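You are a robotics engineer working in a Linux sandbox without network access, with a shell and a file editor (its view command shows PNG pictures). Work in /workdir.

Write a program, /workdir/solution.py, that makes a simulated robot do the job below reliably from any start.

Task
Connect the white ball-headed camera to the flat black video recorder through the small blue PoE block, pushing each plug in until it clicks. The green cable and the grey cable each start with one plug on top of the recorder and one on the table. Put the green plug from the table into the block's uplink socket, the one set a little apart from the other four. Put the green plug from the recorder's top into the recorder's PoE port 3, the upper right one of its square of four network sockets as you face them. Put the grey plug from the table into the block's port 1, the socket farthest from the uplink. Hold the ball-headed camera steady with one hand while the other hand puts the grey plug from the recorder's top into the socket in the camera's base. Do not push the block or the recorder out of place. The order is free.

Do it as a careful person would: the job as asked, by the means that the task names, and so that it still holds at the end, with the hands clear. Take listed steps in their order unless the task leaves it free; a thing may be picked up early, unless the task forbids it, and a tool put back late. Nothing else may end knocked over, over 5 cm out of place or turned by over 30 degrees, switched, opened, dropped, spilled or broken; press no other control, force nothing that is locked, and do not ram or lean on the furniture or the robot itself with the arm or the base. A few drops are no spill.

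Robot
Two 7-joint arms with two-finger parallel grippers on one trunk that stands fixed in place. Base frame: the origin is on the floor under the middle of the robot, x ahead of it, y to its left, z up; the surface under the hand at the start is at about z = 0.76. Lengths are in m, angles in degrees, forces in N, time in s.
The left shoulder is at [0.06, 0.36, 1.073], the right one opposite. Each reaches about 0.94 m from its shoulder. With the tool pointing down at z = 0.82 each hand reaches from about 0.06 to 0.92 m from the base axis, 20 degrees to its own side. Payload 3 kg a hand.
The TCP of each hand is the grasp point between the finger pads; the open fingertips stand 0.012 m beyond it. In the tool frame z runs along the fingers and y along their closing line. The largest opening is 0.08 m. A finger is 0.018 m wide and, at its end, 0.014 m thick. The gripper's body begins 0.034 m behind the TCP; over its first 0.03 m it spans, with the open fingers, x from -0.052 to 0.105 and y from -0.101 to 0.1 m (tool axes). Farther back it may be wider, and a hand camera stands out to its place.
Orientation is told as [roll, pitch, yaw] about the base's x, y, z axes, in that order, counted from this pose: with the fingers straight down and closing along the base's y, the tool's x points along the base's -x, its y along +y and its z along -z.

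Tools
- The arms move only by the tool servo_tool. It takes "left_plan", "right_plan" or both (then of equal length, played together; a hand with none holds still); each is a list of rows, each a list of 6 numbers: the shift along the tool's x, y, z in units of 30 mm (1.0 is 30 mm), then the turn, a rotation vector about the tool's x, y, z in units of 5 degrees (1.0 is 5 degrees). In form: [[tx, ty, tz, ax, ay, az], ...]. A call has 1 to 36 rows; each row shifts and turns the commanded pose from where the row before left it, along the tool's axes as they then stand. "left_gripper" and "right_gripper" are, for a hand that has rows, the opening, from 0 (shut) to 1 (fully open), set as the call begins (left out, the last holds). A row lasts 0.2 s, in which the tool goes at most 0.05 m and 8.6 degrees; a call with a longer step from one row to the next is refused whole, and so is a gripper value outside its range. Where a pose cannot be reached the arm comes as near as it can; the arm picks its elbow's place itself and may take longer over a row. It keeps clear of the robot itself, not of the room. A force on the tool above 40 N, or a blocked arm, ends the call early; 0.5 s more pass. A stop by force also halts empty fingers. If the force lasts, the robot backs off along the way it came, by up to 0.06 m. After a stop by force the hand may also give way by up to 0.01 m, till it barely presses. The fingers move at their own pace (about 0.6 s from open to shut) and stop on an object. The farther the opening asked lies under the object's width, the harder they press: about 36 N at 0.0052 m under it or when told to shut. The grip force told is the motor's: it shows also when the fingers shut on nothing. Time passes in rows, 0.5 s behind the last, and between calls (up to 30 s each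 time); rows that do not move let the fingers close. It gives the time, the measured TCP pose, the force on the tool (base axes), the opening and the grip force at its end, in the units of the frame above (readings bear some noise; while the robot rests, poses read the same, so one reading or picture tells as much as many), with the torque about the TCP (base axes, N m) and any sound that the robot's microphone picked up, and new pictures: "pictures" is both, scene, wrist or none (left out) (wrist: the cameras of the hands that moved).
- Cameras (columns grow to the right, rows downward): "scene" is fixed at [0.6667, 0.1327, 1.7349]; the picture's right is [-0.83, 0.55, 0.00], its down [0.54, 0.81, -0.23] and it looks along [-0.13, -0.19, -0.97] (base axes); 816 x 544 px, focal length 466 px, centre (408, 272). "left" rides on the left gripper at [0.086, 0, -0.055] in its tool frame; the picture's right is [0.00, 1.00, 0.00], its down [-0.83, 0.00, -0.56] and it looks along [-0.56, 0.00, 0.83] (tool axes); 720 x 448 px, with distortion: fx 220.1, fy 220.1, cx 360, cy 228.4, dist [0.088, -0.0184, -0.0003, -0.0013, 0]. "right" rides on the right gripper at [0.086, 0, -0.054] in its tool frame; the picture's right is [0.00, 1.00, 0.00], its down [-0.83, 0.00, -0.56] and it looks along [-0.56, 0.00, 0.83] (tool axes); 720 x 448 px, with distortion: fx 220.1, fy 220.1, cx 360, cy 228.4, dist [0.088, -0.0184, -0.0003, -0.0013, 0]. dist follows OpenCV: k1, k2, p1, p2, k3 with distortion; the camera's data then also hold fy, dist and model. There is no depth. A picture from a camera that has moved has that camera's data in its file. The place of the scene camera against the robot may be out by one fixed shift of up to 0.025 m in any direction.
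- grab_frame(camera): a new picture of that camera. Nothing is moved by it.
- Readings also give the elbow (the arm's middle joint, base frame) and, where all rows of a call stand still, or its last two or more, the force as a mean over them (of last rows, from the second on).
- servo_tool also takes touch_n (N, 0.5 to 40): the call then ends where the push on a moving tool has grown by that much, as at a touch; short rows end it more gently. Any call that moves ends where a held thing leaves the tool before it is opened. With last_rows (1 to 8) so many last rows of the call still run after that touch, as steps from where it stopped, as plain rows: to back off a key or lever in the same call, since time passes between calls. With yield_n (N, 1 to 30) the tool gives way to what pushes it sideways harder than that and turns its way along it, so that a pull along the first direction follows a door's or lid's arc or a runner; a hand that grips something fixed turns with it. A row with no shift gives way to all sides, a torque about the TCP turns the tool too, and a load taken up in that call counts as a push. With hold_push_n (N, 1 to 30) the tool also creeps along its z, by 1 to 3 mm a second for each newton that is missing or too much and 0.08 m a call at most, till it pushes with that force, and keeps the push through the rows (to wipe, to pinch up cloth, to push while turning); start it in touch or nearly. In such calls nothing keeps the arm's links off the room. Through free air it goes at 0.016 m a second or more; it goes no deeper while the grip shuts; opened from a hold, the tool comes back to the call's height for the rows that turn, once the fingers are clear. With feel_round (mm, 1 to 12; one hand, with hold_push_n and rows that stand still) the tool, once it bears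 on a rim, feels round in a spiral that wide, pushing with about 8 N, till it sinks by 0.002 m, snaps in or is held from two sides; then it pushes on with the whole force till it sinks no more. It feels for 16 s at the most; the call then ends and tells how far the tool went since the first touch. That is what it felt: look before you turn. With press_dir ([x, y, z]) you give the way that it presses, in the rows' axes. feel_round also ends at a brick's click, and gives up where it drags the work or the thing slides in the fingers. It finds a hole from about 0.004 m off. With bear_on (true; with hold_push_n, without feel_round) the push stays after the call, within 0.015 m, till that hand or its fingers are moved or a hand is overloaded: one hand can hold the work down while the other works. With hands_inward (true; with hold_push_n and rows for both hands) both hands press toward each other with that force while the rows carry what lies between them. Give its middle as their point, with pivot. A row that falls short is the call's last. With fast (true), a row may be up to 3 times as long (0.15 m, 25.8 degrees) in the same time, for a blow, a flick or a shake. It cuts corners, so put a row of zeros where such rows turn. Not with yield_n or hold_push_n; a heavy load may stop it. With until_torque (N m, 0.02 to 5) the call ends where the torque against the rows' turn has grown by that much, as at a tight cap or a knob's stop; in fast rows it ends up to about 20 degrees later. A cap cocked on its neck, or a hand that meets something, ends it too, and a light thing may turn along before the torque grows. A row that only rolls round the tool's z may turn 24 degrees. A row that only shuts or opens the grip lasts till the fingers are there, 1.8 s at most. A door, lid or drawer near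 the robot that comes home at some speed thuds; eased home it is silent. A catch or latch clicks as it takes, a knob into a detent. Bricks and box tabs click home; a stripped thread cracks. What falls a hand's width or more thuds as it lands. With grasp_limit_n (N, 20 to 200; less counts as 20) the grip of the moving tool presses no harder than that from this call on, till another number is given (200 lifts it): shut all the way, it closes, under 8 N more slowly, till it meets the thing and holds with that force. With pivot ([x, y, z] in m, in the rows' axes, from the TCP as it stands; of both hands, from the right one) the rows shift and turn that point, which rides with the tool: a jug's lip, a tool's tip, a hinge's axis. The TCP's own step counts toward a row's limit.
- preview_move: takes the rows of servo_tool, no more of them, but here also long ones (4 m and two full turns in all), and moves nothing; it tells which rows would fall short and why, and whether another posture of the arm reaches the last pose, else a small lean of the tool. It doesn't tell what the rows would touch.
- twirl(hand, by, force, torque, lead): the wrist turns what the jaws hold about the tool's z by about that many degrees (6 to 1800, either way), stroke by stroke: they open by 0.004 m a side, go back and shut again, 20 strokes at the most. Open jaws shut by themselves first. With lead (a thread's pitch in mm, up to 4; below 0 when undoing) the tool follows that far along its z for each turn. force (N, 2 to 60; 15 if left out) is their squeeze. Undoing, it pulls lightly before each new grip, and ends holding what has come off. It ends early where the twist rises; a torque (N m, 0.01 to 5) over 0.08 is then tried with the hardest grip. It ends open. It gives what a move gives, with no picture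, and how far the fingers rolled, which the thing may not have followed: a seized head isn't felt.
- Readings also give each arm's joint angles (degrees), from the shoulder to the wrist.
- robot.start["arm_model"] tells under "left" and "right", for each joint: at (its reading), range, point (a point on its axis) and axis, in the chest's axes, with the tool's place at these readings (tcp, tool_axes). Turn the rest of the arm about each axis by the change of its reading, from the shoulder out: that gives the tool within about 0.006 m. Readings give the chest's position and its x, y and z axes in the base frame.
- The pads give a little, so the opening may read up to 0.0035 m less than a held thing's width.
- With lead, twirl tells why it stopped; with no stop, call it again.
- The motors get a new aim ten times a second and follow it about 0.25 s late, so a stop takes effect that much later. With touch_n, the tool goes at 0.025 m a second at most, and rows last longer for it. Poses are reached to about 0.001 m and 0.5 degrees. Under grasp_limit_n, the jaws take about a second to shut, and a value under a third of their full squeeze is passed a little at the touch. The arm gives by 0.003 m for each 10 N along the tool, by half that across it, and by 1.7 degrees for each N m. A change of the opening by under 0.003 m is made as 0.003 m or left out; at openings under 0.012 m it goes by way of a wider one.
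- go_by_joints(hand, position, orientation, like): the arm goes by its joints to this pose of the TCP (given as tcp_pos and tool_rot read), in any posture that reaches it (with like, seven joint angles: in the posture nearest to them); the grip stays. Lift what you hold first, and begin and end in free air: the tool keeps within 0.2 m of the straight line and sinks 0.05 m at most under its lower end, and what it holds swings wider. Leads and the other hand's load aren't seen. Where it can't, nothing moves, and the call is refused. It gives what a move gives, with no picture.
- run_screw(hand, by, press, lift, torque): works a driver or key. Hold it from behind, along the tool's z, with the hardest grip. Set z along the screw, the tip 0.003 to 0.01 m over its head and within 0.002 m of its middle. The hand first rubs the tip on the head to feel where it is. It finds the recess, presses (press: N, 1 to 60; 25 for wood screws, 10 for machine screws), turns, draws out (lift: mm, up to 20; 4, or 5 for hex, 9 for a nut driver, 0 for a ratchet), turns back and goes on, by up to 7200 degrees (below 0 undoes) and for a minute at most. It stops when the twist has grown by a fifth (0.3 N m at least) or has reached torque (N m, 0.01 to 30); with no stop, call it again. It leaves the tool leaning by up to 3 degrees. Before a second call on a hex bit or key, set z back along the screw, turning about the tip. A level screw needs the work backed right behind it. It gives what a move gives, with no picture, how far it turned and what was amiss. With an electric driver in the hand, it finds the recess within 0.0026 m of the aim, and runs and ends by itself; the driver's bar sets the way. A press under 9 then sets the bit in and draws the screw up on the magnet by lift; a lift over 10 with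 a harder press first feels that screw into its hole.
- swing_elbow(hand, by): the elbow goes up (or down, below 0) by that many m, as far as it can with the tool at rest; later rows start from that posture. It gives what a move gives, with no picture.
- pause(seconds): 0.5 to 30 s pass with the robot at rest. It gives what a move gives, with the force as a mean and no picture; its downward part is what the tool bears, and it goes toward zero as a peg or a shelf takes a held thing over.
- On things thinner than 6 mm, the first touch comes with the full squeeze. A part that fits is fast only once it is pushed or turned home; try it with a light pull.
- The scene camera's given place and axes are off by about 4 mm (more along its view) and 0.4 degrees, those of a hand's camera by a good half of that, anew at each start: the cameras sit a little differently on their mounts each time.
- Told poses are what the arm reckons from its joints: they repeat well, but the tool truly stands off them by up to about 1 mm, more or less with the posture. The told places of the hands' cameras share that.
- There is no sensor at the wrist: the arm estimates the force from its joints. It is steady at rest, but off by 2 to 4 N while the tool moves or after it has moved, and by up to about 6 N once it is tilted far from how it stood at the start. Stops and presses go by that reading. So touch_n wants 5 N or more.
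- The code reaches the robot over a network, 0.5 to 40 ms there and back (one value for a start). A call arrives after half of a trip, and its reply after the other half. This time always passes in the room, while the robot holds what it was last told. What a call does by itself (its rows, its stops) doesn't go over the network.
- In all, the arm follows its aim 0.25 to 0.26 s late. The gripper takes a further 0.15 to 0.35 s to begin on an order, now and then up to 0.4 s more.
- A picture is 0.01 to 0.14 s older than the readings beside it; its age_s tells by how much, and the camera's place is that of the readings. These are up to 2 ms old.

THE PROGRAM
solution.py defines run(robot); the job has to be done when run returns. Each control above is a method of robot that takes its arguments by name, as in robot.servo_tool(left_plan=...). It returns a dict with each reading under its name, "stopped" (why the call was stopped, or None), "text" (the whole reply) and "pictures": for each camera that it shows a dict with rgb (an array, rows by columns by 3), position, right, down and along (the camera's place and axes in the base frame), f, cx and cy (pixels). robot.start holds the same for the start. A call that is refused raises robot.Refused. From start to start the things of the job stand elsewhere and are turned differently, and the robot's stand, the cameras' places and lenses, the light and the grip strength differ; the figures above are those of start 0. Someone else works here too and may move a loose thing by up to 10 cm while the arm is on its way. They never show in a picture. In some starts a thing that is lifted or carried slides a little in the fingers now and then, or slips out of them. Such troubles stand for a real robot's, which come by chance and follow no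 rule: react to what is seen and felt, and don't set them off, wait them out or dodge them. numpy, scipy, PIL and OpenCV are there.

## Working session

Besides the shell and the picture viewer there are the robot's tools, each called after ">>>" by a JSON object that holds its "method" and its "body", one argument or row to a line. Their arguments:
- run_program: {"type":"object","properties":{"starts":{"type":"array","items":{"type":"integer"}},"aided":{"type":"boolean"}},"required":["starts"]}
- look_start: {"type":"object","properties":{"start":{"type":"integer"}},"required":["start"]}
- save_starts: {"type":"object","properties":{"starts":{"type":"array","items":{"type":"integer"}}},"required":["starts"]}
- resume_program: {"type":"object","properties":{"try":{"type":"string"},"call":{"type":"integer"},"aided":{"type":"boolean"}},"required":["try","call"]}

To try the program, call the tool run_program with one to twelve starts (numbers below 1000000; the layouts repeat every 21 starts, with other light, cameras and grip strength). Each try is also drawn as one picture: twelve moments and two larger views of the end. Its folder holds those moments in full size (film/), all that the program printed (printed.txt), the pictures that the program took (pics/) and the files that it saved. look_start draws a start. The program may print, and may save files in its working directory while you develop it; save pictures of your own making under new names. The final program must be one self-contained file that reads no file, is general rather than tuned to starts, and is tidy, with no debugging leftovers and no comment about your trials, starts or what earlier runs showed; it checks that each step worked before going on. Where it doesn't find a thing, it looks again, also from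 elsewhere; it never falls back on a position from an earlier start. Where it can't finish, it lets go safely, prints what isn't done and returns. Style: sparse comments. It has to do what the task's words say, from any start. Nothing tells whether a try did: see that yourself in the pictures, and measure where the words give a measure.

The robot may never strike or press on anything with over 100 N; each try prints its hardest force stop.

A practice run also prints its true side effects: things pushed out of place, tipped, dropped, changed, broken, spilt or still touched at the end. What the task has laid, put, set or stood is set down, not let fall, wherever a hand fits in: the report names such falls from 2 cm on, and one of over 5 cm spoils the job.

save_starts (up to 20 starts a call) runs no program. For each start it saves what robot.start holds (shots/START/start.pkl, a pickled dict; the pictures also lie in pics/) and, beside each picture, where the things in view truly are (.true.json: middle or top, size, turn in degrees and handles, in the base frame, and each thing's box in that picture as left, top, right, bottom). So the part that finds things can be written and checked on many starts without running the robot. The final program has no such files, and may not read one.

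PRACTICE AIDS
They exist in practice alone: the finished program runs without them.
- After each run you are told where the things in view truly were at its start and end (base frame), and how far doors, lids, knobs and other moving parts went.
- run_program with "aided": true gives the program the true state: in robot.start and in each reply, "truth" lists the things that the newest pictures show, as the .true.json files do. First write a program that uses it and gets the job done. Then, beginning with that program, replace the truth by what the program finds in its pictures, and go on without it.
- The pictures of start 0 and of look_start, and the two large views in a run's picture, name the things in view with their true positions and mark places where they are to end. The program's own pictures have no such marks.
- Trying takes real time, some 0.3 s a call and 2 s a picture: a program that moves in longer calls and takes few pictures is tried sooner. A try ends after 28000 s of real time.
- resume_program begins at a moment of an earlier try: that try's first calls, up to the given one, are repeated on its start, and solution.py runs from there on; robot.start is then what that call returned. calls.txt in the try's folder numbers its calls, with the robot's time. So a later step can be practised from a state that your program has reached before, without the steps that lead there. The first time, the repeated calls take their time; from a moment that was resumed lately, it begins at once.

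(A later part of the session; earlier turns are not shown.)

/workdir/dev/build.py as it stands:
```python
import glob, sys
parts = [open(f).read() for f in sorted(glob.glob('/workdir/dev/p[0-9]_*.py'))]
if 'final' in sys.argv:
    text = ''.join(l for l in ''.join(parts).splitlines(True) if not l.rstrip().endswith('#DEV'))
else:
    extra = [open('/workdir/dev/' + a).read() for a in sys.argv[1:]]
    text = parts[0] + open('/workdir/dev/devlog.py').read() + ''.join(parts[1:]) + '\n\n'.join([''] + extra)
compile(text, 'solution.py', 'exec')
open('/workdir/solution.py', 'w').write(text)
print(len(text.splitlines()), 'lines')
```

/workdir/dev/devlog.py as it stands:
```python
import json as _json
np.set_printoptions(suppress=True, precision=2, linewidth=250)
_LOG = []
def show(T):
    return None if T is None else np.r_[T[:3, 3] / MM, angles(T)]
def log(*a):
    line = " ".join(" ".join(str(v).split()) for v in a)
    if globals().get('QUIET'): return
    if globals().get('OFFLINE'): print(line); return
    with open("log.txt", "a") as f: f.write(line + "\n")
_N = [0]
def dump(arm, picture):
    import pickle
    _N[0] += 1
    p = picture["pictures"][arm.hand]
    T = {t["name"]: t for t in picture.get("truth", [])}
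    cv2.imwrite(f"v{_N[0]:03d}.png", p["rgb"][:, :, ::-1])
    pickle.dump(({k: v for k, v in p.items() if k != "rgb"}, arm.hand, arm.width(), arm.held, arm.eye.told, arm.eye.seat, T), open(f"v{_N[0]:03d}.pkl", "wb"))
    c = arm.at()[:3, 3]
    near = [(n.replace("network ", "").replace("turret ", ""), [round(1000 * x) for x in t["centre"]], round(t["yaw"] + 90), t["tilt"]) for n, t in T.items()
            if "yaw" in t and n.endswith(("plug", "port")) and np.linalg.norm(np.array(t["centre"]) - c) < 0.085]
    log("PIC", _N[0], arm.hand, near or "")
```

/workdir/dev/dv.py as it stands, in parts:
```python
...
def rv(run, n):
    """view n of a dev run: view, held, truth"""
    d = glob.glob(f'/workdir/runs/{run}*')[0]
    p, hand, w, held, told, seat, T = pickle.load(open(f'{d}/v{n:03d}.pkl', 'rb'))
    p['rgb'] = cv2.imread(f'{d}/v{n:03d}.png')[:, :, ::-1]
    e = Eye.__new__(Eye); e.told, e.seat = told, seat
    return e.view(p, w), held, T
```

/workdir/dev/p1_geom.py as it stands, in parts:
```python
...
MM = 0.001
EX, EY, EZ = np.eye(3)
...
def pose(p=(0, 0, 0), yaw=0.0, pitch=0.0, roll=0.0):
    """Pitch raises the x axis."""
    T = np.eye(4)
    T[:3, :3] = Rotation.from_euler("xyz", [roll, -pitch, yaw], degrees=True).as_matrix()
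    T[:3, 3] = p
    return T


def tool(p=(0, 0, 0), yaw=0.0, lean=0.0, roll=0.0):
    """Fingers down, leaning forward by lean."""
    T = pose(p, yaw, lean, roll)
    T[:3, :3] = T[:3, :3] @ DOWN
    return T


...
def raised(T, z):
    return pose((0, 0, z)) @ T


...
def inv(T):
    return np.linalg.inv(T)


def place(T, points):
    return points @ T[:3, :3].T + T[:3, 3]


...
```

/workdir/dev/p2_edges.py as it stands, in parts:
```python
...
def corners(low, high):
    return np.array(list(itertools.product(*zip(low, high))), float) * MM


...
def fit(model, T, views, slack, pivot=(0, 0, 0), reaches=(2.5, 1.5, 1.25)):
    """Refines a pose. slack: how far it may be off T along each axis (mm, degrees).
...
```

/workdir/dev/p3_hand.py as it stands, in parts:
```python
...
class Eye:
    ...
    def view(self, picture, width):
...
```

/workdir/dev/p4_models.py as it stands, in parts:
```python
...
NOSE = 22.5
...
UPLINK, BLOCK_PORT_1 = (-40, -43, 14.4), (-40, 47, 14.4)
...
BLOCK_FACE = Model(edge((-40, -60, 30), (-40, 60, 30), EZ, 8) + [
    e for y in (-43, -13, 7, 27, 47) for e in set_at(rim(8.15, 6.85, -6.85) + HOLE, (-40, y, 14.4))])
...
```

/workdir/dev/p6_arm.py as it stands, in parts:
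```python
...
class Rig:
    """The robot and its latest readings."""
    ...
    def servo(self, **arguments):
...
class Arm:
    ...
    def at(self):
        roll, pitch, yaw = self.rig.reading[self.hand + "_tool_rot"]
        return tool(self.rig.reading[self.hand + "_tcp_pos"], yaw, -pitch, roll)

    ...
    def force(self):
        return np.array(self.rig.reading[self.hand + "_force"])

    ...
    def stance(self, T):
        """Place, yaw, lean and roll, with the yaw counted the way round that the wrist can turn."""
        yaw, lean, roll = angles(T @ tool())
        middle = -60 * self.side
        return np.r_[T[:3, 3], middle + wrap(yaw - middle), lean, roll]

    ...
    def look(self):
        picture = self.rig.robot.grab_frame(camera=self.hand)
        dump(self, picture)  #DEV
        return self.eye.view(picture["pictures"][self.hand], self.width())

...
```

```bash
cd /workdir; cat runs/009_start14/log.txt
```

```text
first [ 0. -0.3 -0.2] [ 0.1 0.1 -0. ] [-0.9 0.6 1. ]
rest [-0.1 -0.3 0.1] [ 0.1 0.1 -0. ] [-0.9 0.6 1. ]
rest [-0.1 -0.3 0.1] [ 0.1 0.1 -0. ] [-0.9 0.6 1.1]
rest [-0.1 -0.3 0.1] [ 0.1 0.1 -0. ] [-0.9 0.7 1. ]
plain [ 0.23 -0.1 -0.06] [ 0.1 0.1 -0. ] [-0.5 0.5 0.9]
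plain [-0.49 -0.37 0.26] [ 0.1 0.2 -0. ] [-0.2 0.1 -1.3]
plain [-0.17 -0.26 0.8 ] [ 0.1 0.1 -0. ] [-0.9 0. -1.2]
plain [0.23 0.18 0.47] [ 0.1 0.1 -0. ] [ 0.2 -0.1 0.1]
plain [-0.18 -0.33 -0.02] [ 0.1 0.1 -0. ] [-1.5 -0.5 0.3]
plain [ 0.28 -0.4 -0.02] [ 0.1 0.2 -0. ] [-0.9 -0.6 -1.3]
plain [ 0.18 0.33 -0. ] [ 0.1 0.1 -0. ] [-0.8 0.9 -0.3]
plain [0.12 0.39 0.82] [ 0.1 0.1 -0. ] [-1.5 -0.1 -0.6]
plain [ 0.13 -0.05 -0.05] [ 0.1 0.2 -0. ] [-1.4 -0.2 -1.2]
plain [-0.16 0.24 0.18] [ 0.1 0.1 -0. ] [-0.3 1.5 -0.9]
plainrest [0.1 0.2 0.16] [ 0.1 0.1 -0. ] [-0.2 0.2 -0.1]
plainrest [-0.26 -0.48 0.1 ] [ 0.1 0.1 -0. ] [-0.2 0.4 -1.2]
plainrest [-0.14 -0.27 0.24] [ 0.1 0.1 -0. ] [-0.4 0.7 -0.2]
plainrest [ 0.53 -0.25 -0.02] [ 0.1 0.1 -0. ] [-2. 0.7 0. ]
plainrest [-0.16 -0.06 0.46] [ 0.1 0.1 -0. ] [-1.2 1. -0.2]
plainrest [-0.26 -0.77 -0.12] [ 0.1 0.1 -0. ] [0. 0. 0.3]
plainrest [ 0.21 -0.12 0.5 ] [ 0.1 0.1 -0. ] [-0.9 -1. 0.4]
plainrest [-0.42 -0.45 0.49] [ 0.1 0.1 -0. ] [-0.4 0.6 -0.8]
plainrest [ 0.05 -0.19 -0.13] [ 0.1 0.1 -0. ] [0.5 1.5 0.2]
plainrest [-0.27 -0.36 0.07] [ 0.1 0.1 -0. ] [-0.5 -0.7 1. ]
dither [ 0.16 -0.14 0.43] [ 0.1 0.1 -0. ] [0. 0.4 0.2]
dither [-0.02 0.19 0.71] [ 0.1 0.1 -0. ] [-1.7 -1.3 0.2]
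dither [-0.79 0.56 -0.03] [ 0.1 0.1 -0. ] [-2.2 -0.1 -0.5]
dither [-0.58 0.8 -0.39] [ 0.1 0.1 -0. ] [-1.1 -0.6 0.9]
dither [-0.47 0.86 -0.34] [ 0.1 0.1 -0. ] [ 0.7 -0.3 -1. ]
dither [-0.15 1.26 0.09] [ 0.1 0.1 -0. ] [-0.8 1.4 0.2]
dither [-0.36 1.49 0.24] [ 0.1 0.1 -0. ] [-1.6 0.9 -1.1]
dither [-0.67 1.39 -0.07] [ 0.1 0.1 -0. ] [-1.1 0.6 -0.2]
dither [-1.19 1.62 -0.75] [ 0.1 0.1 -0. ] [-2.3 0.6 -0.2]
dither [-0.39 2.25 -0.5 ] [ 0.1 0.1 -0. ] [-1.7 -0.1 -1.2]
P [-1.4 1.7 -0.6] [ 0.1 0.2 -0. ] [-2.2 1.6 -0.5]
ystep 1 [-1.3 1.7 -0.3] [ 0.1 0.1 -0. ] [-2.2 1. -0.8]
ystep 2 [-1.3 1.5 -0.3] [ 0.1 0.1 -0. ] [-2.2 1. -0.8]
ystep 3 [-1.3 1.3 -0.3] [ 0.1 0.1 -0. ] [-2.2 1. -0.7]
ystep 4 [-0.2 1.7 -0.5] [ 0.1 0.1 -0. ] [-1.9 0.6 0.6]
ystep 5 [-0.2 1.5 -0.4] [ 0.1 0.1 -0. ] [-1.9 0.6 0.6]
ystep 6 [-1. 2.1 0.1] [ 0.1 0.1 -0. ] [-2. -0.1 0.9]
ystep 7 [-1. 1.8 0. ] [ 0.1 0.1 -0. ] [-2. -0.1 0.9]
ystep 8 [-1. 1.6 0. ] [ 0.1 0.1 -0. ] [-2. -0.1 0.9]
ystep 9 [-1. 1.4 0. ] [ 0.1 0.1 -0. ] [-2.1 -0.1 0.8]
ystep 10 [-1. 1.2 0. ] [ 0.1 0.1 -0. ] [-2. -0.1 0.9]
ystep 9 [-1. 1.4 0. ] [ 0.1 0.1 -0. ] [-2.1 -0.2 0.9]
ystep 8 [-1. 1.6 0. ] [ 0.1 0.1 -0. ] [-2. -0.2 0.9]
ystep 7 [-1. 1.8 0. ] [ 0.1 0.1 -0. ] [-2.1 -0.2 0.9]
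ystep 6 [-1. 2. 0.] [ 0.1 0.1 -0. ] [-2. -0.1 1. ]
ystep 5 [-1. 2.2 0. ] [ 0.1 0.1 -0. ] [-2. -0.2 0.9]
ystep 4 [-1. 2.4 0. ] [ 0.1 0.1 -0. ] [-2. -0.1 0.9]
ystep 3 [-0.5 1.9 -0.4] [ 0.1 0.1 -0. ] [-2.6 0.4 0.7]
ystep 2 [-0.5 2.2 -0.3] [ 0.1 0.1 -0. ] [-2.5 0.5 0.8]
ystep 1 [-1.1 1.8 0. ] [ 0.1 0.1 -0. ] [-1.3 1.2 0.6]
ystep 0 [-1.1 2.1 -0.1] [ 0.1 0.1 -0. ] [-1.4 1.2 0.7]
ystep -1 [-1.1 2.3 -0.1] [ 0.1 0.1 -0. ] [-1.4 1.2 0.7]
ystep -2 [-1.1 2.5 -0.1] [ 0.1 0.1 -0. ] [-1.4 1.2 0.6]
ystep -3 [-0.6 1.7 0. ] [ 0.1 0.1 -0. ] [-1.1 1.3 -0.8]
ystep -4 [-0.6 2. 0. ] [ 0.1 0.1 -0. ] [-1.1 1.4 -0.8]
ystep -5 [-0.6 2.2 0. ] [ 0.1 0.1 -0. ] [-1.1 1.4 -0.9]
ystep -6 [-0.6 2.4 0. ] [ 0.1 0.1 -0. ] [-1.1 1.3 -0.8]
ystep -7 [-1.6 2. -0.3] [ 0.1 0.1 -0. ] [-1.3 0.2 -1.4]
ystep -8 [-1.6 2.3 -0.3] [ 0.1 0.1 -0. ] [-1.3 0.2 -1.3]
ystep -9 [-0.8 1.4 -0.1] [ 0.1 0.2 -0. ] [-1.6 0.2 -0.5]
ystep -10 [-0.9 1.7 -0.1] [ 0.1 0.1 -0. ] [-1.7 0.3 -0.5]
approach [-1.2 2.2 -0.2] [ 0.1 0.2 -0. ] [-1.2 0.2 -1. ]
approach [-0.9 2.1 0.2] [ 0.1 0.2 -0. ] [-0.7 -0.5 -0.2]
approach [-0.8 2.1 1.3] [ 0.1 0.2 -0. ] [0.6 0.5 0.1]
approach [-0.5 1.7 1. ] [ 0.1 0.2 -0. ] [-1.5 0.5 0.3]
approach [-0.6 1.8 1.1] [ 0.1 0.2 -0. ] [-0.8 -0.7 -0.7]
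approach touch [-0.3 1.6 1.3] [ 0.1 0.2 -0. ] [-0.2 0.1 -1.4]
approach touch [0.3 1.8 2.2] [ 0.1 0.2 -0. ] [-1.4 0.9 0.3]
approach touch [0. 1.6 2.2] [ 0.1 0.2 -0. ] [-1.3 0.5 -0.7]
approach touch [0.1 2. 2.2] [ 0.1 0.2 -0. ] [-2.3 1.3 -0.4]
approach touch [0.3 1.8 2.6] [ 0.1 0.2 -0. ] [-1.6 0.8 -0.9]
tour [-0.3 2.1 3.2] [ 0.1 0.1 -0. ] [-1.5 -0.2 -0.5]
tour [0.3 1.8 3. ] [ 0.1 0.1 -0. ] [-0.1 -0.7 -0.4]
tour [0. 1.8 2. ] [ 0.1 0.1 -0. ] [-1.4 1.1 1.2]
tour [-0.6 2.6 2.2] [ 0.1 0.1 -0. ] [-0.6 1.5 0.4]
xstep touch 1 [0. 2.4 2. ] [ 0.1 0.2 -0. ] [-0.3 1.4 -0.4]
xstep touch 2 [-1. 2.4 2.2] [ 0.1 0.1 -0. ] [-0.3 1.4 -0.4]
xstep touch 3 [-0.6 2.3 2. ] [ 0.1 0.2 -0. ] [-1.4 1. 0. ]
xstep touch 4 [-0.2 2. 2.3] [ 0.1 0.2 -0. ] [-1.5 0.8 -0.8]
xstep touch 5 [-0.5 2.7 2.2] [ 0.1 0.1 -0. ] [-0.1 -0.2 -0.4]
xstep touch 6 [0. 2.4 2.2] [ 0.1 0.1 -0. ] [ 0.2 0.1 -1.4]
xstep touch 7 [0.5 2.4 2.3] [ 0.1 0.1 -0. ] [ 0.1 -0.8 -0.9]
xstep touch 8 [0.1 2.2 2.6] [ 0.1 0.2 -0. ] [-0.2 -0.3 -1.3]
xstep touch 9 [-0.2 2.9 3. ] [ 0.1 0.1 -0. ] [-0.7 -0.5 -0.9]
xstep touch 10 [-0.5 2.1 2.9] [ 0.1 0.1 -0. ] [-0.4 0. -1.1]
xstep touch 11 [-0.1 2.1 2.5] [ 0.1 0.2 -0. ] [-0.2 -0.8 0.3]
xstep touch 12 [-0.4 2.4 2.5] [ 0.1 0.1 -0. ] [-0.6 -0.8 0.6]
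xstep touch 13 [0.1 2.3 2.2] [ 0.1 0.2 -0. ] [-0.7 -1.1 -0.6]
xstep touch 14 [-0.1 2.3 2.8] [ 0.1 0.1 -0. ] [-0.5 -1.5 -1.2]
xstep touch 15 [0.3 2.4 2.7] [ 0.1 0.1 -0. ] [-0.5 -2.3 -1.2]
back [0.3 2.1 3.2] [ 0.1 0.1 -0. ] [-0.3 1. 0.1]
xstep 1 [0.1 2.7 3. ] [ 0.1 0.1 -0. ] [-1.2 0.1 -0.1]
xstep 2 [0.2 2.5 3. ] [ 0.1 0.2 -0. ] [-2. 0.1 0.3]
xstep 3 [0.5 2.4 2.9] [ 0.1 0.2 -0. ] [-1.1 1.1 -0.8]
xstep 4 [-0.3 2.3 3. ] [ 0.1 0.1 -0. ] [-1.2 1.1 -0.7]
xstep 5 [0.1 2.3 2.8] [ 0.1 0.2 -0. ] [-1.2 0.5 0.4]
xstep 6 [0.1 2.9 3.2] [ 0.1 0.1 -0. ] [-1.6 0.9 0.1]
xstep 7 [0.6 2.7 3.5] [ 0.1 0.1 -0. ] [-1.8 0.4 -0.1]
xstep 8 [0. 1.9 3.5] [ 0.1 0.1 -0. ] [-2. 0.8 0. ]
xstep 9 [-0.1 2.5 3.1] [ 0.1 0.1 -0. ] [-1.1 0.7 0.9]
xstep 10 [0.4 2.3 3.1] [ 0.1 0.2 -0. ] [-1.2 0.7 0.9]
xstep 11 [0.7 2. 3.1] [ 0.1 0.2 -0. ] [-1.5 0.9 0.8]
xstep 12 [0.3 2.5 3.1] [ 0.1 0.2 -0. ] [-1.8 1.2 -0.2]
xstep 13 [0.6 2.1 3.3] [ 0.1 0.2 -0. ] [-2.5 0.7 0.3]
xstep 14 [0.3 2.7 3.3] [ 0.1 0.1 -0. ] [-2. 0.5 0.5]
xstep 15 [0.5 2.5 3.2] [ 0.1 0.2 -0. ] [-1.5 0.7 0. ]
back [0. 0. 0.] [-0. -0. 0.] [-0.8 -0.4 -0.8]
```

```bash
cd /workdir; cat > dev/t_a.py <<'EOF'
exec(open('/workdir/dev/dv.py').read())
def cover(view, held):
    view.cover(place(view.hand @ held, corners((-30, -6.5, -5), (4, 6.5, 5.5))))
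    view.cover(place(view.hand @ held, corners((0, -6.3, -4), (NOSE, 6.3, 3.3))))
    view.cover(place(view.hand @ held, corners((4, -3.6, 0), (NOSE, 3.6, 5))))
    view.cover(place(view.hand @ held, corners((4, -2.2, 0), (6, 2.2, 7.8))))
for run, ns, S, wh in [('008_start14', range(5, 13), pose((.8343, .2093, .7743), -0.1), UPLINK), ('008_start14', range(13, 20), pose((.8297, .2091, .7741), -1.5), UPLINK), ('008_start14', range(32, 39), pose((.832, .299, .7741), -1.2), BLOCK_PORT_1)]:
    B = S @ inv(pose(np.array(wh) * MM))
    for n in ns:
        v, held, T = rv(run, n); cover(v, held)
        F, sh = fit(BLOCK_FACE, B, [v], (2, 2, 2, 0.01, 0.01, 1.5), wh)
        print(n, show(F @ pose(np.array(wh) * MM)), round(sh, 2), 'hand', v.hand[:3, 3] / MM)
    print()
EOF
python3 dev/t_a.py
```

```text
5 [834.81 209.43 774.1    0.07  -0.    -0.  ] 0.93 hand [781.   178.69 808.05]
6 [833.88 209.   774.79   0.07  -0.    -0.  ] 0.55 hand [780.89 238.47 808.04]
7 [835.17 209.29 774.19   0.17  -0.    -0.  ] 0.92 hand [791.03 208.81 784.15]
8 [834.48 209.29 774.16  -0.15  -0.     0.  ] 0.91 hand [797.04 208.8  784.28]
9 [835.46 209.65 774.11   0.26  -0.    -0.  ] 0.91 hand [801.44 208.51 784.38]
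10 [835.07 209.47 774.14   0.25  -0.    -0.  ] 0.91 hand [802.03 209.03 784.25]
11 [834.88 209.42 774.09   0.11  -0.    -0.  ] 0.91 hand [802.13 209.03 784.26]
12 [835.16 209.06 773.97   0.35  -0.    -0.  ] 0.94 hand [807.77 208.87 783.79]

13 [829.26 208.87 774.22  -1.75  -0.    -0.  ] 0.95 hand [779.96 178.3  809.55]
14 [829.1  209.1  774.33  -1.71  -0.     0.  ] 0.66 hand [779.86 238.43 809.74]
15 [829.19 208.91 774.1   -1.7   -0.    -0.  ] 0.92 hand [786.79 209.26 784.81]
16 [829.43 209.26 774.15  -1.73  -0.    -0.  ] 0.91 hand [794.16 209.37 784.34]
17 [829.46 209.35 774.29  -1.56  -0.    -0.  ] 0.91 hand [797.57 209.05 784.66]
18 [829.53 209.38 774.3   -1.48  -0.    -0.  ] 0.91 hand [797.57 209.05 784.66]
19 [829.48 209.36 774.29  -1.51  -0.    -0.  ] 0.91 hand [797.57 209.05 784.66]

32 [831.89 299.08 773.81  -0.51   0.     0.  ] 0.3 hand [779.13 269.98 809.24]
33 [832.54 299.11 774.31  -1.19  -0.     0.  ] 0.88 hand [780.05 329.66 809.47]
34 [832.18 299.05 774.3   -1.03  -0.    -0.  ] 0.76 hand [790.44 299.33 784.86]
35 [831.74 299.15 774.37  -0.78   0.    -0.  ] 0.77 hand [797.34 299.   784.26]
36 [831.41 299.16 774.46  -0.77  -0.     0.  ] 0.77 hand [801.14 298.61 784.65]
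37 [831.43 299.16 774.47  -0.79  -0.    -0.  ] 0.77 hand [801.14 298.62 784.65]
38 [831.51 299.1  774.45  -0.78  -0.     0.  ] 0.77 hand [801.14 298.61 784.65]
```

```bash
cd /workdir; cat > dev/x1.py <<'EOF'
def run(robot):
    global QUIET
    rig = Rig(robot); arm = Arm(rig, 'left')
    rng = np.random.default_rng(1)
    P = tool((0.80, 0.21, 0.86), 0, 14)
    def err(tag):
        global QUIET
        QUIET = False
        D = inv(arm.aim) @ arm.at()
        log(tag, (arm.at() - arm.aim)[:3, 3] / MM, Rotation.from_matrix(D[:3, :3]).as_rotvec(degrees=True), arm.force())
        QUIET = True
    QUIET = True
    def raw(path, **kw):
        rows = []
        for B in path:
            S = inv(arm.aim) @ B
            t, r = np.round(S[:3, 3], 4), np.round(Rotation.from_matrix(S[:3, :3]).as_rotvec(degrees=True), 1)
            S = pose(t); S[:3, :3] = Rotation.from_rotvec(r, degrees=True).as_matrix()
            arm.aim = arm.aim @ S
            rows.append(np.r_[t / 0.03, r / 5].tolist())
        rig.servo(left_plan=rows, **kw)
    def line(B, n, rest=0, **kw):
        a, b = arm.stance(arm.aim), arm.stance(B)
        raw([tool(v[:3], *v[3:]) for v in np.linspace(a, b, n + 1)[1:]] + [B] * rest, **kw)
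    def off(T, v): return pose(np.array(v) * MM) @ T
    line(P, 15, 2); err('first')
    for i in range(10):
        line(off(P, (-8, 0, 0)), 1); line(P, 8); err('approach')
    for i in range(8):
        line(off(P, (-8, 0, 0)), 1); line(P, 1); err('jump')
    for i in range(6):
        line(off(P, (-3, 0, 0)), 1); line(P, 30); err('creep')
    for i in range(8):
        line(off(P, (0, 1, 0)), 1); e = (arm.at() - arm.aim)[:3, 3] / MM; line(P, 1); err(f'y1 {e}')
    for i in range(8):
        raw([off(P, (0, 1, 0)), P]); err(f'outback')
    for i in range(6):
        line(P @ pose(yaw=1), 1); e = (arm.at() - arm.aim)[:3, 3] / MM; line(P, 1); err(f'yaw1 {e}')
    for i in range(4):
        line(tool((0.6, 0.3, 0.95), 40, -8), 12); line(P, 12, 2); err('tour')
    for k in range(1, 25):
        line(off(P, (0.1 * k, 0, 0)), 1); err(f'x {k}')
    for i in range(4):
        line(off(P, (-8, 0, 0)), 1); line(P, 8, yield_n=2); err('yield')
EOF
python3 dev/build.py x1.py
```

```text
968 lines
```

>>> {"method": "run_program", "body": {
  "starts": [14],
  "aided": true
}}

```text
start 14: the program ran to its end; ended at 172 s after 125 calls; force stops 0; side effects: none; picture: runs/010_start14/film.png
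truly, at the start (base frame, m): second green network plug middle [0.72, 0.18, 0.765], turned -90.0 degrees; poe block uplink port middle [0.843, 0.209, 0.774], turned -90.0 degrees; first green network plug middle [0.692, -0.306, 0.813], turned -55.0 degrees; second grey network plug middle [0.69, 0.29, 0.765], turned -90.0 degrees; first poe block port middle [0.843, 0.299, 0.774], turned -90.0 degrees; turret camera middle [0.61, 0.02, 0.776], turned -90.0 degrees; first grey network plug middle [0.67, -0.18, 0.812], turned -90.0 degrees; turret camera network port middle [0.566, 0.02, 0.771], turned -90.0 degrees; recorder poe adapter lead middle [0.541, 0.367, 0.765]; first grey network plug latch middle [0.683, -0.18, 0.816], turned to -0.0 degrees (shut 0.0, open 8.0); camera adapter lead middle [0.59, 0.373, 0.771]; first green network plug latch middle [0.702, -0.298, 0.818], turned to -0.0 degrees (shut 0.0, open 8.0); turret camera head middle [0.617, 0.02, 0.817], turned to -0.0 degrees (shut 0.0, open 60.0); recorder poe power plug middle [0.5, 0.41, 0.765], turned 180.0 degrees; second grey network plug latch middle [0.704, 0.29, 0.77], turned to -0.0 degrees (shut 0.0, open 8.0); camera power plug middle [0.67, 0.39, 0.765], turned 180.0 degrees
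truly, at the end (base frame, m): second green network plug middle [0.72, 0.18, 0.765], turned -90.0 degrees; poe block uplink port middle [0.843, 0.209, 0.774], turned -90.0 degrees; first green network plug middle [0.692, -0.306, 0.813], turned -55.0 degrees; second grey network plug middle [0.69, 0.29, 0.765], turned -90.0 degrees; first poe block port middle [0.843, 0.299, 0.774], turned -90.0 degrees; turret camera middle [0.61, 0.02, 0.776], turned -90.0 degrees; first grey network plug middle [0.67, -0.18, 0.812], turned -90.0 degrees; turret camera network port middle [0.566, 0.02, 0.771], turned -90.0 degrees; first blue network plug latch middle [0.811, 0.15, 0.77], turned to -0.0 degrees (shut 0.0, open 8.0); second green network plug latch middle [0.733, 0.18, 0.77], turned to -0.0 degrees (shut 0.0, open 8.0); first blue network plug middle [0.825, 0.15, 0.765], turned 90.0 degrees; standalone poe block middle [0.874, 0.252, 0.775], turned -90.0 degrees; second grey network plug latch middle [0.704, 0.29, 0.77], turned to -0.0 degrees (shut 0.0, open 8.0); second blue network plug latch middle [0.811, 0.07, 0.77], turned to -0.0 degrees (shut 0.0, open 8.0); poe block power plug middle [0.89, 0.325, 0.776], turned 180.0 degrees; second blue network plug middle [0.825, 0.07, 0.765], turned 90.0 degrees
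truly, parts that move: first grey network plug latch turns from 0 (shut) to 8 (open) degrees: -0 at the start, -0 to -0 on the way, -0 at the end; first green network plug latch turns from 0 (shut) to 8 (open) degrees: -0 at the start, -0 to -0 on the way, -0 at the end; turret camera head turns from 0 (shut) to 60 (open) degrees: -0 at the start, -0 to -0 on the way, -0 at the end; second grey network plug latch turns from 0 (shut) to 8 (open) degrees: -0 at the start, -0 to -0 on the way, -0 at the end; first blue network plug latch turns from 0 (shut) to 8 (open) degrees: -0 at the start, -0 to -0 on the way, -0 at the end; second green network plug latch turns from 0 (shut) to 8 (open) degrees: -0 at the start, -0 to -0 on the way, -0 at the end; second blue network plug latch turns from 0 (shut) to 8 (open) degrees: -0 at the start, -0 to -0 on the way, -0 at the end; first left outlet switch turns from -12 (shut) to 12 (open) degrees: 12 at the start, 12 to 12 on the way, 12 at the end
```

```bash
cd /workdir; cat runs/010_start14/log.txt
```

```text
first [ 0.04 -0.39 0.37] [ 0.21 0.1 -0. ] [-1.9 0.8 0.1]
approach [-0.16 -0.69 -0.13] [ 0.21 0.1 -0. ] [-0.6 0.4 0.2]
approach [ 0.14 -0.49 0.17] [ 0.21 0.1 -0. ] [ 0.6 0.4 -1.3]
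approach [ 0.14 -0.29 0.47] [ 0.21 0.1 -0. ] [-0.4 -0.4 -0.6]
approach [-0.26 -0.49 -0.43] [ 0.21 0.1 -0. ] [-1.7 -0.3 -0.5]
approach [-0.36 -0.69 0.17] [ 0.21 0.1 -0. ] [-0.8 0.1 -1. ]
approach [ 0.14 -0.19 0.37] [ 0.21 0.1 -0. ] [-1.8 0.7 -0.5]
approach [ 0.44 -0.19 0.17] [ 0.21 0.1 -0. ] [ 0. -0.2 0.2]
approach [ 0.34 -0.19 0.07] [ 0.21 0.1 -0. ] [-2. -0.2 -1.5]
approach [-0.06 -0.49 -0.03] [ 0.21 0.1 -0. ] [-1.5 -0.1 -0.2]
approach [-0.26 -0.29 0.27] [ 0.21 0.1 -0. ] [-0.8 -0.5 0.3]
jump [-0.46 -0.69 -0.13] [ 0.21 0.2 -0. ] [-1.3 0.1 0.6]
jump [-0.16 -0.59 -0.13] [ 0.21 0.2 -0. ] [-1.3 -0.2 -0.8]
jump [-0.06 -0.19 -0.03] [ 0.21 0.1 -0. ] [-0.5 0.4 0.8]
jump [ 0.44 -0.29 0.27] [ 0.21 0.2 -0. ] [-1.3 -1.1 -0.5]
jump [0.34 0.31 0.07] [ 0.21 0.2 -0. ] [-2.2 0.9 -0.6]
jump [-0.16 0.01 0.27] [ 0.21 0.2 -0. ] [-1.2 0.4 0.2]
jump [0.24 0.01 0.77] [ 0.21 0.1 -0. ] [-0.7 0. -1.3]
jump [-0.36 -0.19 0.37] [ 0.21 0.1 -0. ] [-0.9 0. 0.4]
creep [ 0.04 -0.29 0.27] [ 0.21 0.1 -0. ] [-0.6 1.3 -0.2]
creep [-0.06 -0.69 0.37] [ 0.21 0.1 -0. ] [-1.9 0.4 0. ]
creep [-0.36 -0.29 0.37] [ 0.21 0.1 -0. ] [-0.1 0.4 -1.2]
creep [ 0.04 -0.39 -0.23] [ 0.21 0.1 -0. ] [-1.8 0.5 -1.6]
creep [-0.46 -0.39 0.37] [ 0.21 0.1 -0. ] [-2.1 0.8 -0.7]
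creep [-0.46 -0.29 0.27] [ 0.21 0.1 -0. ] [-0.2 -0.3 -0.6]
y1 [ 0.14 -0.69 0.17] [0.14 0.31 0.27] [ 0.21 0.1 -0. ] [-1.3 0.5 -1. ]
y1 [ 0.14 -0.69 0.27] [0.14 0.31 0.27] [ 0.21 0.1 -0. ] [-1.1 0.4 -1. ]
y1 [ 0.14 -0.79 0.27] [0.14 0.31 0.27] [ 0.21 0.1 -0. ] [-1.2 0.4 -1. ]
y1 [ 0.14 -0.69 0.27] [0.14 0.31 0.27] [ 0.21 0.1 -0. ] [-1.2 0.5 -1.1]
y1 [ 0.14 -0.69 0.27] [0.14 0.31 0.27] [ 0.21 0.1 -0. ] [-1.2 0.4 -1. ]
y1 [ 0.14 -0.69 0.27] [0.14 0.21 0.27] [ 0.21 0.1 -0. ] [-1.2 0.4 -1.1]
y1 [ 0.14 -0.69 0.27] [0.14 0.31 0.27] [ 0.21 0.1 -0. ] [-1.2 0.4 -1.1]
y1 [ 0.14 -0.69 0.27] [0.14 0.31 0.27] [ 0.21 0.1 -0. ] [-1.2 0.5 -1. ]
outback [0.14 0.21 0.27] [ 0.21 0.1 -0. ] [-1.2 0.5 -1.1]
outback [0.14 0.31 0.27] [ 0.21 0.1 -0. ] [-1.1 0.4 -1.1]
outback [0.14 0.21 0.27] [ 0.21 0.1 -0. ] [-1.1 0.5 -1.1]
outback [0.14 0.31 0.27] [ 0.21 0.1 -0. ] [-1.1 0.4 -1.1]
outback [0.14 0.31 0.27] [ 0.21 0.1 -0. ] [-1.1 0.4 -1.1]
outback [0.14 0.31 0.27] [ 0.21 0.1 -0. ] [-1.1 0.4 -1. ]
outback [0.14 0.31 0.27] [ 0.21 0.1 -0. ] [-1.1 0.5 -1.1]
outback [0.14 0.31 0.27] [ 0.21 0.1 -0. ] [-1.2 0.4 -1. ]
yaw1 [-0.06 0.21 0.17] [0.04 0.31 0.27] [-0.06 -0.3 0.09] [-1.1 0.7 0.3]
yaw1 [-0.06 0.01 0.27] [0.04 0.11 0.27] [-0.06 -0.3 0.09] [-1.4 1. -0.4]
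yaw1 [-0.06 -0.09 0.17] [-0.06 0.01 0.27] [-0.06 -0.3 0.09] [-1. 1. 0.]
yaw1 [ 0.04 -0.09 0.07] [ 0.24 -0.09 0.27] [ 0.21 0.1 -0. ] [-1.3 0.9 -0.5]
yaw1 [-0.06 -0.09 -0.03] [0.14 0.01 0.07] [-0.06 -0.3 0.09] [-2.1 -0.1 0.8]
yaw1 [ 0.04 -0.19 0.07] [ 0.24 -0.09 0.17] [ 0.21 0.1 -0. ] [-1.4 1. -1. ]
tour [-0.41 -0.26 0.18] [-0.11 0.1 -0.1 ] [-1.4 -1.2 0.1]
tour [ 0.36 -0.21 -0.42] [-0.14 0.1 -0.2 ] [-0.2 0.8 0.5]
tour [-0.48 -0.37 0.21] [-0.19 -0.01 -0. ] [-1.4 0.6 -0.7]
tour [0.11 0.01 0.26] [ 0.03 -0.01 0.09] [-1.3 -0.7 0. ]
x 1 [-0.11 0.01 0.43] [ 0.03 -0.01 0.09] [-1.2 -0.8 0.1]
x 2 [-0.21 0.01 0.41] [ 0.03 -0.01 0.09] [-1.3 -0.7 0.1]
x 3 [-0.3 0.01 0.29] [ 0.03 -0.01 0.09] [-1.3 -0.7 0.2]
x 4 [-0.4 0.01 0.26] [ 0.03 -0.01 0.09] [-1.3 -0.7 0.1]
x 5 [-0.52 0.01 0.33] [ 0.03 -0.01 0.09] [-1.3 -0.7 0.2]
x 6 [ 0.18 -0.79 0.41] [0.03 0.09 0.09] [-1.3 0.1 1.1]
x 7 [-0.02 -0.69 0.39] [ 0.03 -0.01 0.09] [-1.3 0.1 1.1]
x 8 [-0.01 -0.69 0.46] [ 0.03 -0.01 0.09] [-1.3 0.1 1.1]
x 9 [-0.14 -0.69 0.44] [ 0.03 -0.01 0.09] [-1.3 0.1 1.1]
x 10 [-0.23 -0.69 0.41] [ 0.03 -0.01 0.09] [-1.3 0.1 1.1]
x 11 [0.37 0.01 0.39] [0.03 0.09 0.09] [-1.1 0.4 1. ]
x 12 [ 0.17 -0.09 0.36] [ 0.03 -0.01 0.09] [-0.9 0.4 1. ]
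x 13 [ 0.15 -0.09 0.54] [ 0.03 -0.01 0.09] [-1. 0.3 1. ]
x 14 [-0.04 -0.09 0.41] [ 0.03 -0.01 0.09] [-0.9 0.3 1.1]
x 15 [-0.14 -0.09 0.39] [ 0.03 -0.01 0.09] [-1. 0.3 1. ]
x 16 [-0.24 -0.09 0.36] [ 0.03 -0.01 0.09] [-1. 0.4 1. ]
x 17 [-0.36 -0.09 0.44] [ 0.03 -0.01 0.09] [-1. 0.3 1. ]
x 18 [-0.36 -0.09 0.44] [ 0.03 -0.01 0.09] [-0.9 0.4 0.9]
x 19 [-0.46 -0.09 0.41] [ 0.03 -0.01 0.09] [-1. 0.3 1. ]
x 20 [-0.55 -0.09 0.39] [ 0.03 -0.01 0.09] [-1. 0.3 1. ]
x 21 [-0.65 -0.09 0.36] [ 0.03 -0.01 0.09] [-1. 0.3 1. ]
x 22 [-0.77 -0.09 0.44] [ 0.03 -0.01 0.09] [-1.1 0.3 0.9]
x 23 [ 0.83 -0.29 0.41] [0.03 0.09 0.09] [-1.7 -0.2 0.4]
x 24 [ 0.73 -0.19 0.59] [ 0.03 -0.01 0.09] [-1.7 -0.1 0.3]
yield [-0.39 -0.39 0.26] [ 0.4 -0.21 -0.01] [-0.5 -1.3 -0.5]
yield [-0.99 0.11 0.16] [ 1.05 -0.12 -0.2 ] [-1.8 -1.3 0. ]
yield [-0.39 0.01 0.36] [ 1.93 -0.33 -0.68] [-1.4 -1.7 1.2]
yield [-0.59 0.41 0.06] [ 2.21 0.07 -0.79] [-1. 0.9 -0.9]
```

```bash
cd /workdir; cat > dev/x1.py <<'EOF'
def run(robot):
    global QUIET
    rig = Rig(robot); arm = Arm(rig, 'left')
    P = tool((0.805, 0.25, 0.80), 0, 14)
    def err(tag, pic=True):
        global QUIET
        QUIET = False
        D = inv(arm.aim) @ arm.at()
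        log(tag, 'cmd', arm.aim[:3, 3] / MM, 'at', arm.at()[:3, 3] / MM, rig.reading['left_tool_rot'], arm.force(), _N[0] + 1)
        QUIET = True
        if pic: arm.look()
    QUIET = True
    def raw(path, **kw):
        rows = []
        for B in path:
            S = inv(arm.aim) @ B
            t, r = np.round(S[:3, 3], 4), np.round(Rotation.from_matrix(S[:3, :3]).as_rotvec(degrees=True), 1)
            S = pose(t); S[:3, :3] = Rotation.from_rotvec(r, degrees=True).as_matrix()
            arm.aim = arm.aim @ S
            rows.append(np.r_[t / 0.03, r / 5].tolist())
        rig.servo(left_plan=rows, **kw)
    def line(B, n, rest=0, **kw):
        a, b = arm.stance(arm.aim), arm.stance(B)
        raw([tool(v[:3], *v[3:]) for v in np.linspace(a, b, n + 1)[1:]] + [B] * rest, **kw)
    def off(T, v): return pose(np.array(v) * MM) @ T
    line(raised(P, 0.05), 15, 2); line(P, 5, 3); err('first')
    for i in range(10):
        line(off(P, (-8, 0, 0)), 1); line(P, 2, 3); err('approach')
    for k in range(1, 21):
        line(off(P, (0, 0.25 * k, 0)), 1, 2); err(f'y')
    for k in range(1, 11):
        line(off(P, (0, 5, 0.25 * k)), 1, 2); err(f'z')
    for i in range(5):
        line(off(P, (-30, 0, 0)), 3, 2); err('before', False)
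        d = (arm.aim[:3, :3].T @ EX).tolist()
        for j in range(2):
            rig.servo(left_plan=[[0] * 6] * 1, hold_push_n=4, press_dir=d); err('creep', False)
        print(rig.reading['text'][:300] if i == 0 else '', end='')
        line(arm.aim, 3); err('still', False)
        arm.aim = arm.at()
EOF
python3 dev/build.py x1.py
```

```text
964 lines
```

>>> {"method": "run_program", "body": {
  "starts": [14],
  "aided": true
}}

```text
start 14: the program ran to its end; ended at 87 s after 113 calls; force stops 0; side effects: none; picture: runs/011_start14/film.png
truly, at the start (base frame, m): second green network plug middle [0.72, 0.18, 0.765], turned -90.0 degrees; poe block uplink port middle [0.843, 0.209, 0.774], turned -90.0 degrees; first green network plug middle [0.692, -0.306, 0.813], turned -55.0 degrees; second grey network plug middle [0.69, 0.29, 0.765], turned -90.0 degrees; first poe block port middle [0.843, 0.299, 0.774], turned -90.0 degrees; turret camera middle [0.61, 0.02, 0.776], turned -90.0 degrees; first grey network plug middle [0.67, -0.18, 0.812], turned -90.0 degrees; turret camera network port middle [0.566, 0.02, 0.771], turned -90.0 degrees; recorder poe adapter lead middle [0.541, 0.367, 0.765]; first grey network plug latch middle [0.683, -0.18, 0.816], turned to -0.0 degrees (shut 0.0, open 8.0); camera adapter lead middle [0.59, 0.373, 0.771]; first green network plug latch middle [0.702, -0.298, 0.818], turned to -0.0 degrees (shut 0.0, open 8.0); turret camera head middle [0.617, 0.02, 0.817], turned to -0.0 degrees (shut 0.0, open 60.0); recorder poe power plug middle [0.5, 0.41, 0.765], turned 180.0 degrees; second grey network plug latch middle [0.704, 0.29, 0.77], turned to -0.0 degrees (shut 0.0, open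 8.0); camera power plug middle [0.67, 0.39, 0.765], turned 180.0 degrees
truly, at the end (base frame, m): second green network plug middle [0.72, 0.18, 0.765], turned -90.0 degrees; poe block uplink port middle [0.843, 0.209, 0.774], turned -90.0 degrees; first green network plug middle [0.692, -0.306, 0.813], turned -55.0 degrees; second grey network plug middle [0.69, 0.29, 0.765], turned -90.0 degrees; first poe block port middle [0.843, 0.299, 0.774], turned -90.0 degrees; turret camera middle [0.61, 0.02, 0.776], turned -90.0 degrees; first grey network plug middle [0.67, -0.18, 0.812], turned -90.0 degrees; second green network plug latch middle [0.733, 0.18, 0.77], turned to -0.0 degrees (shut 0.0, open 8.0); second grey network plug latch middle [0.704, 0.29, 0.77], turned to -0.0 degrees (shut 0.0, open 8.0); standalone poe block middle [0.874, 0.252, 0.775], turned -90.0 degrees; first blue network plug latch middle [0.811, 0.15, 0.77], turned to -0.0 degrees (shut 0.0, open 8.0); first blue network plug middle [0.825, 0.15, 0.765], turned 90.0 degrees; poe block power plug middle [0.89, 0.325, 0.776], turned 180.0 degrees; camera power plug middle [0.67, 0.39, 0.765], turned 180.0 degrees; second blue network plug latch middle [0.811, 0.07, 0.77], turned to -0.0 degrees (shut 0.0, open 8.0); second blue network plug middle [0.825, 0.07, 0.765], turned 90.0 degrees
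truly, parts that move: first grey network plug latch turns from 0 (shut) to 8 (open) degrees: -0 at the start, -0 to -0 on the way, -0 at the end; first green network plug latch turns from 0 (shut) to 8 (open) degrees: -0 at the start, -0 to -0 on the way, -0 at the end; turret camera head turns from 0 (shut) to 60 (open) degrees: -0 at the start, -0 to -0 on the way, -0 at the end; second grey network plug latch turns from 0 (shut) to 8 (open) degrees: -0 at the start, -0 to -0 on the way, -0 at the end; second green network plug latch turns from 0 (shut) to 8 (open) degrees: -0 at the start, -0 to -0 on the way, -0 at the end; first blue network plug latch turns from 0 (shut) to 8 (open) degrees: -0 at the start, -0 to -0 on the way, -0 at the end; second blue network plug latch turns from 0 (shut) to 8 (open) degrees: -0 at the start, -0 to -0 on the way, -0 at the end
t: 69.1
left_tcp_pos: [0.777, 0.2503, 0.8002]
left_tool_rot: [0.0, -13.9, 0.0]
left_force: [-1.4, 0.2, 0.1]
left_moment: [-0.08, -0.27, 0.11]
left_width: 0.08
left_grasp_force: 0.0
left_joint angles: [7.3, 46.8, 1.6, 94.5, -7.3, 25.0, 14.4]
left_elbow: [0.3441, 0.3211, 1.229]
right_tcp_pos: [0.5615,
```

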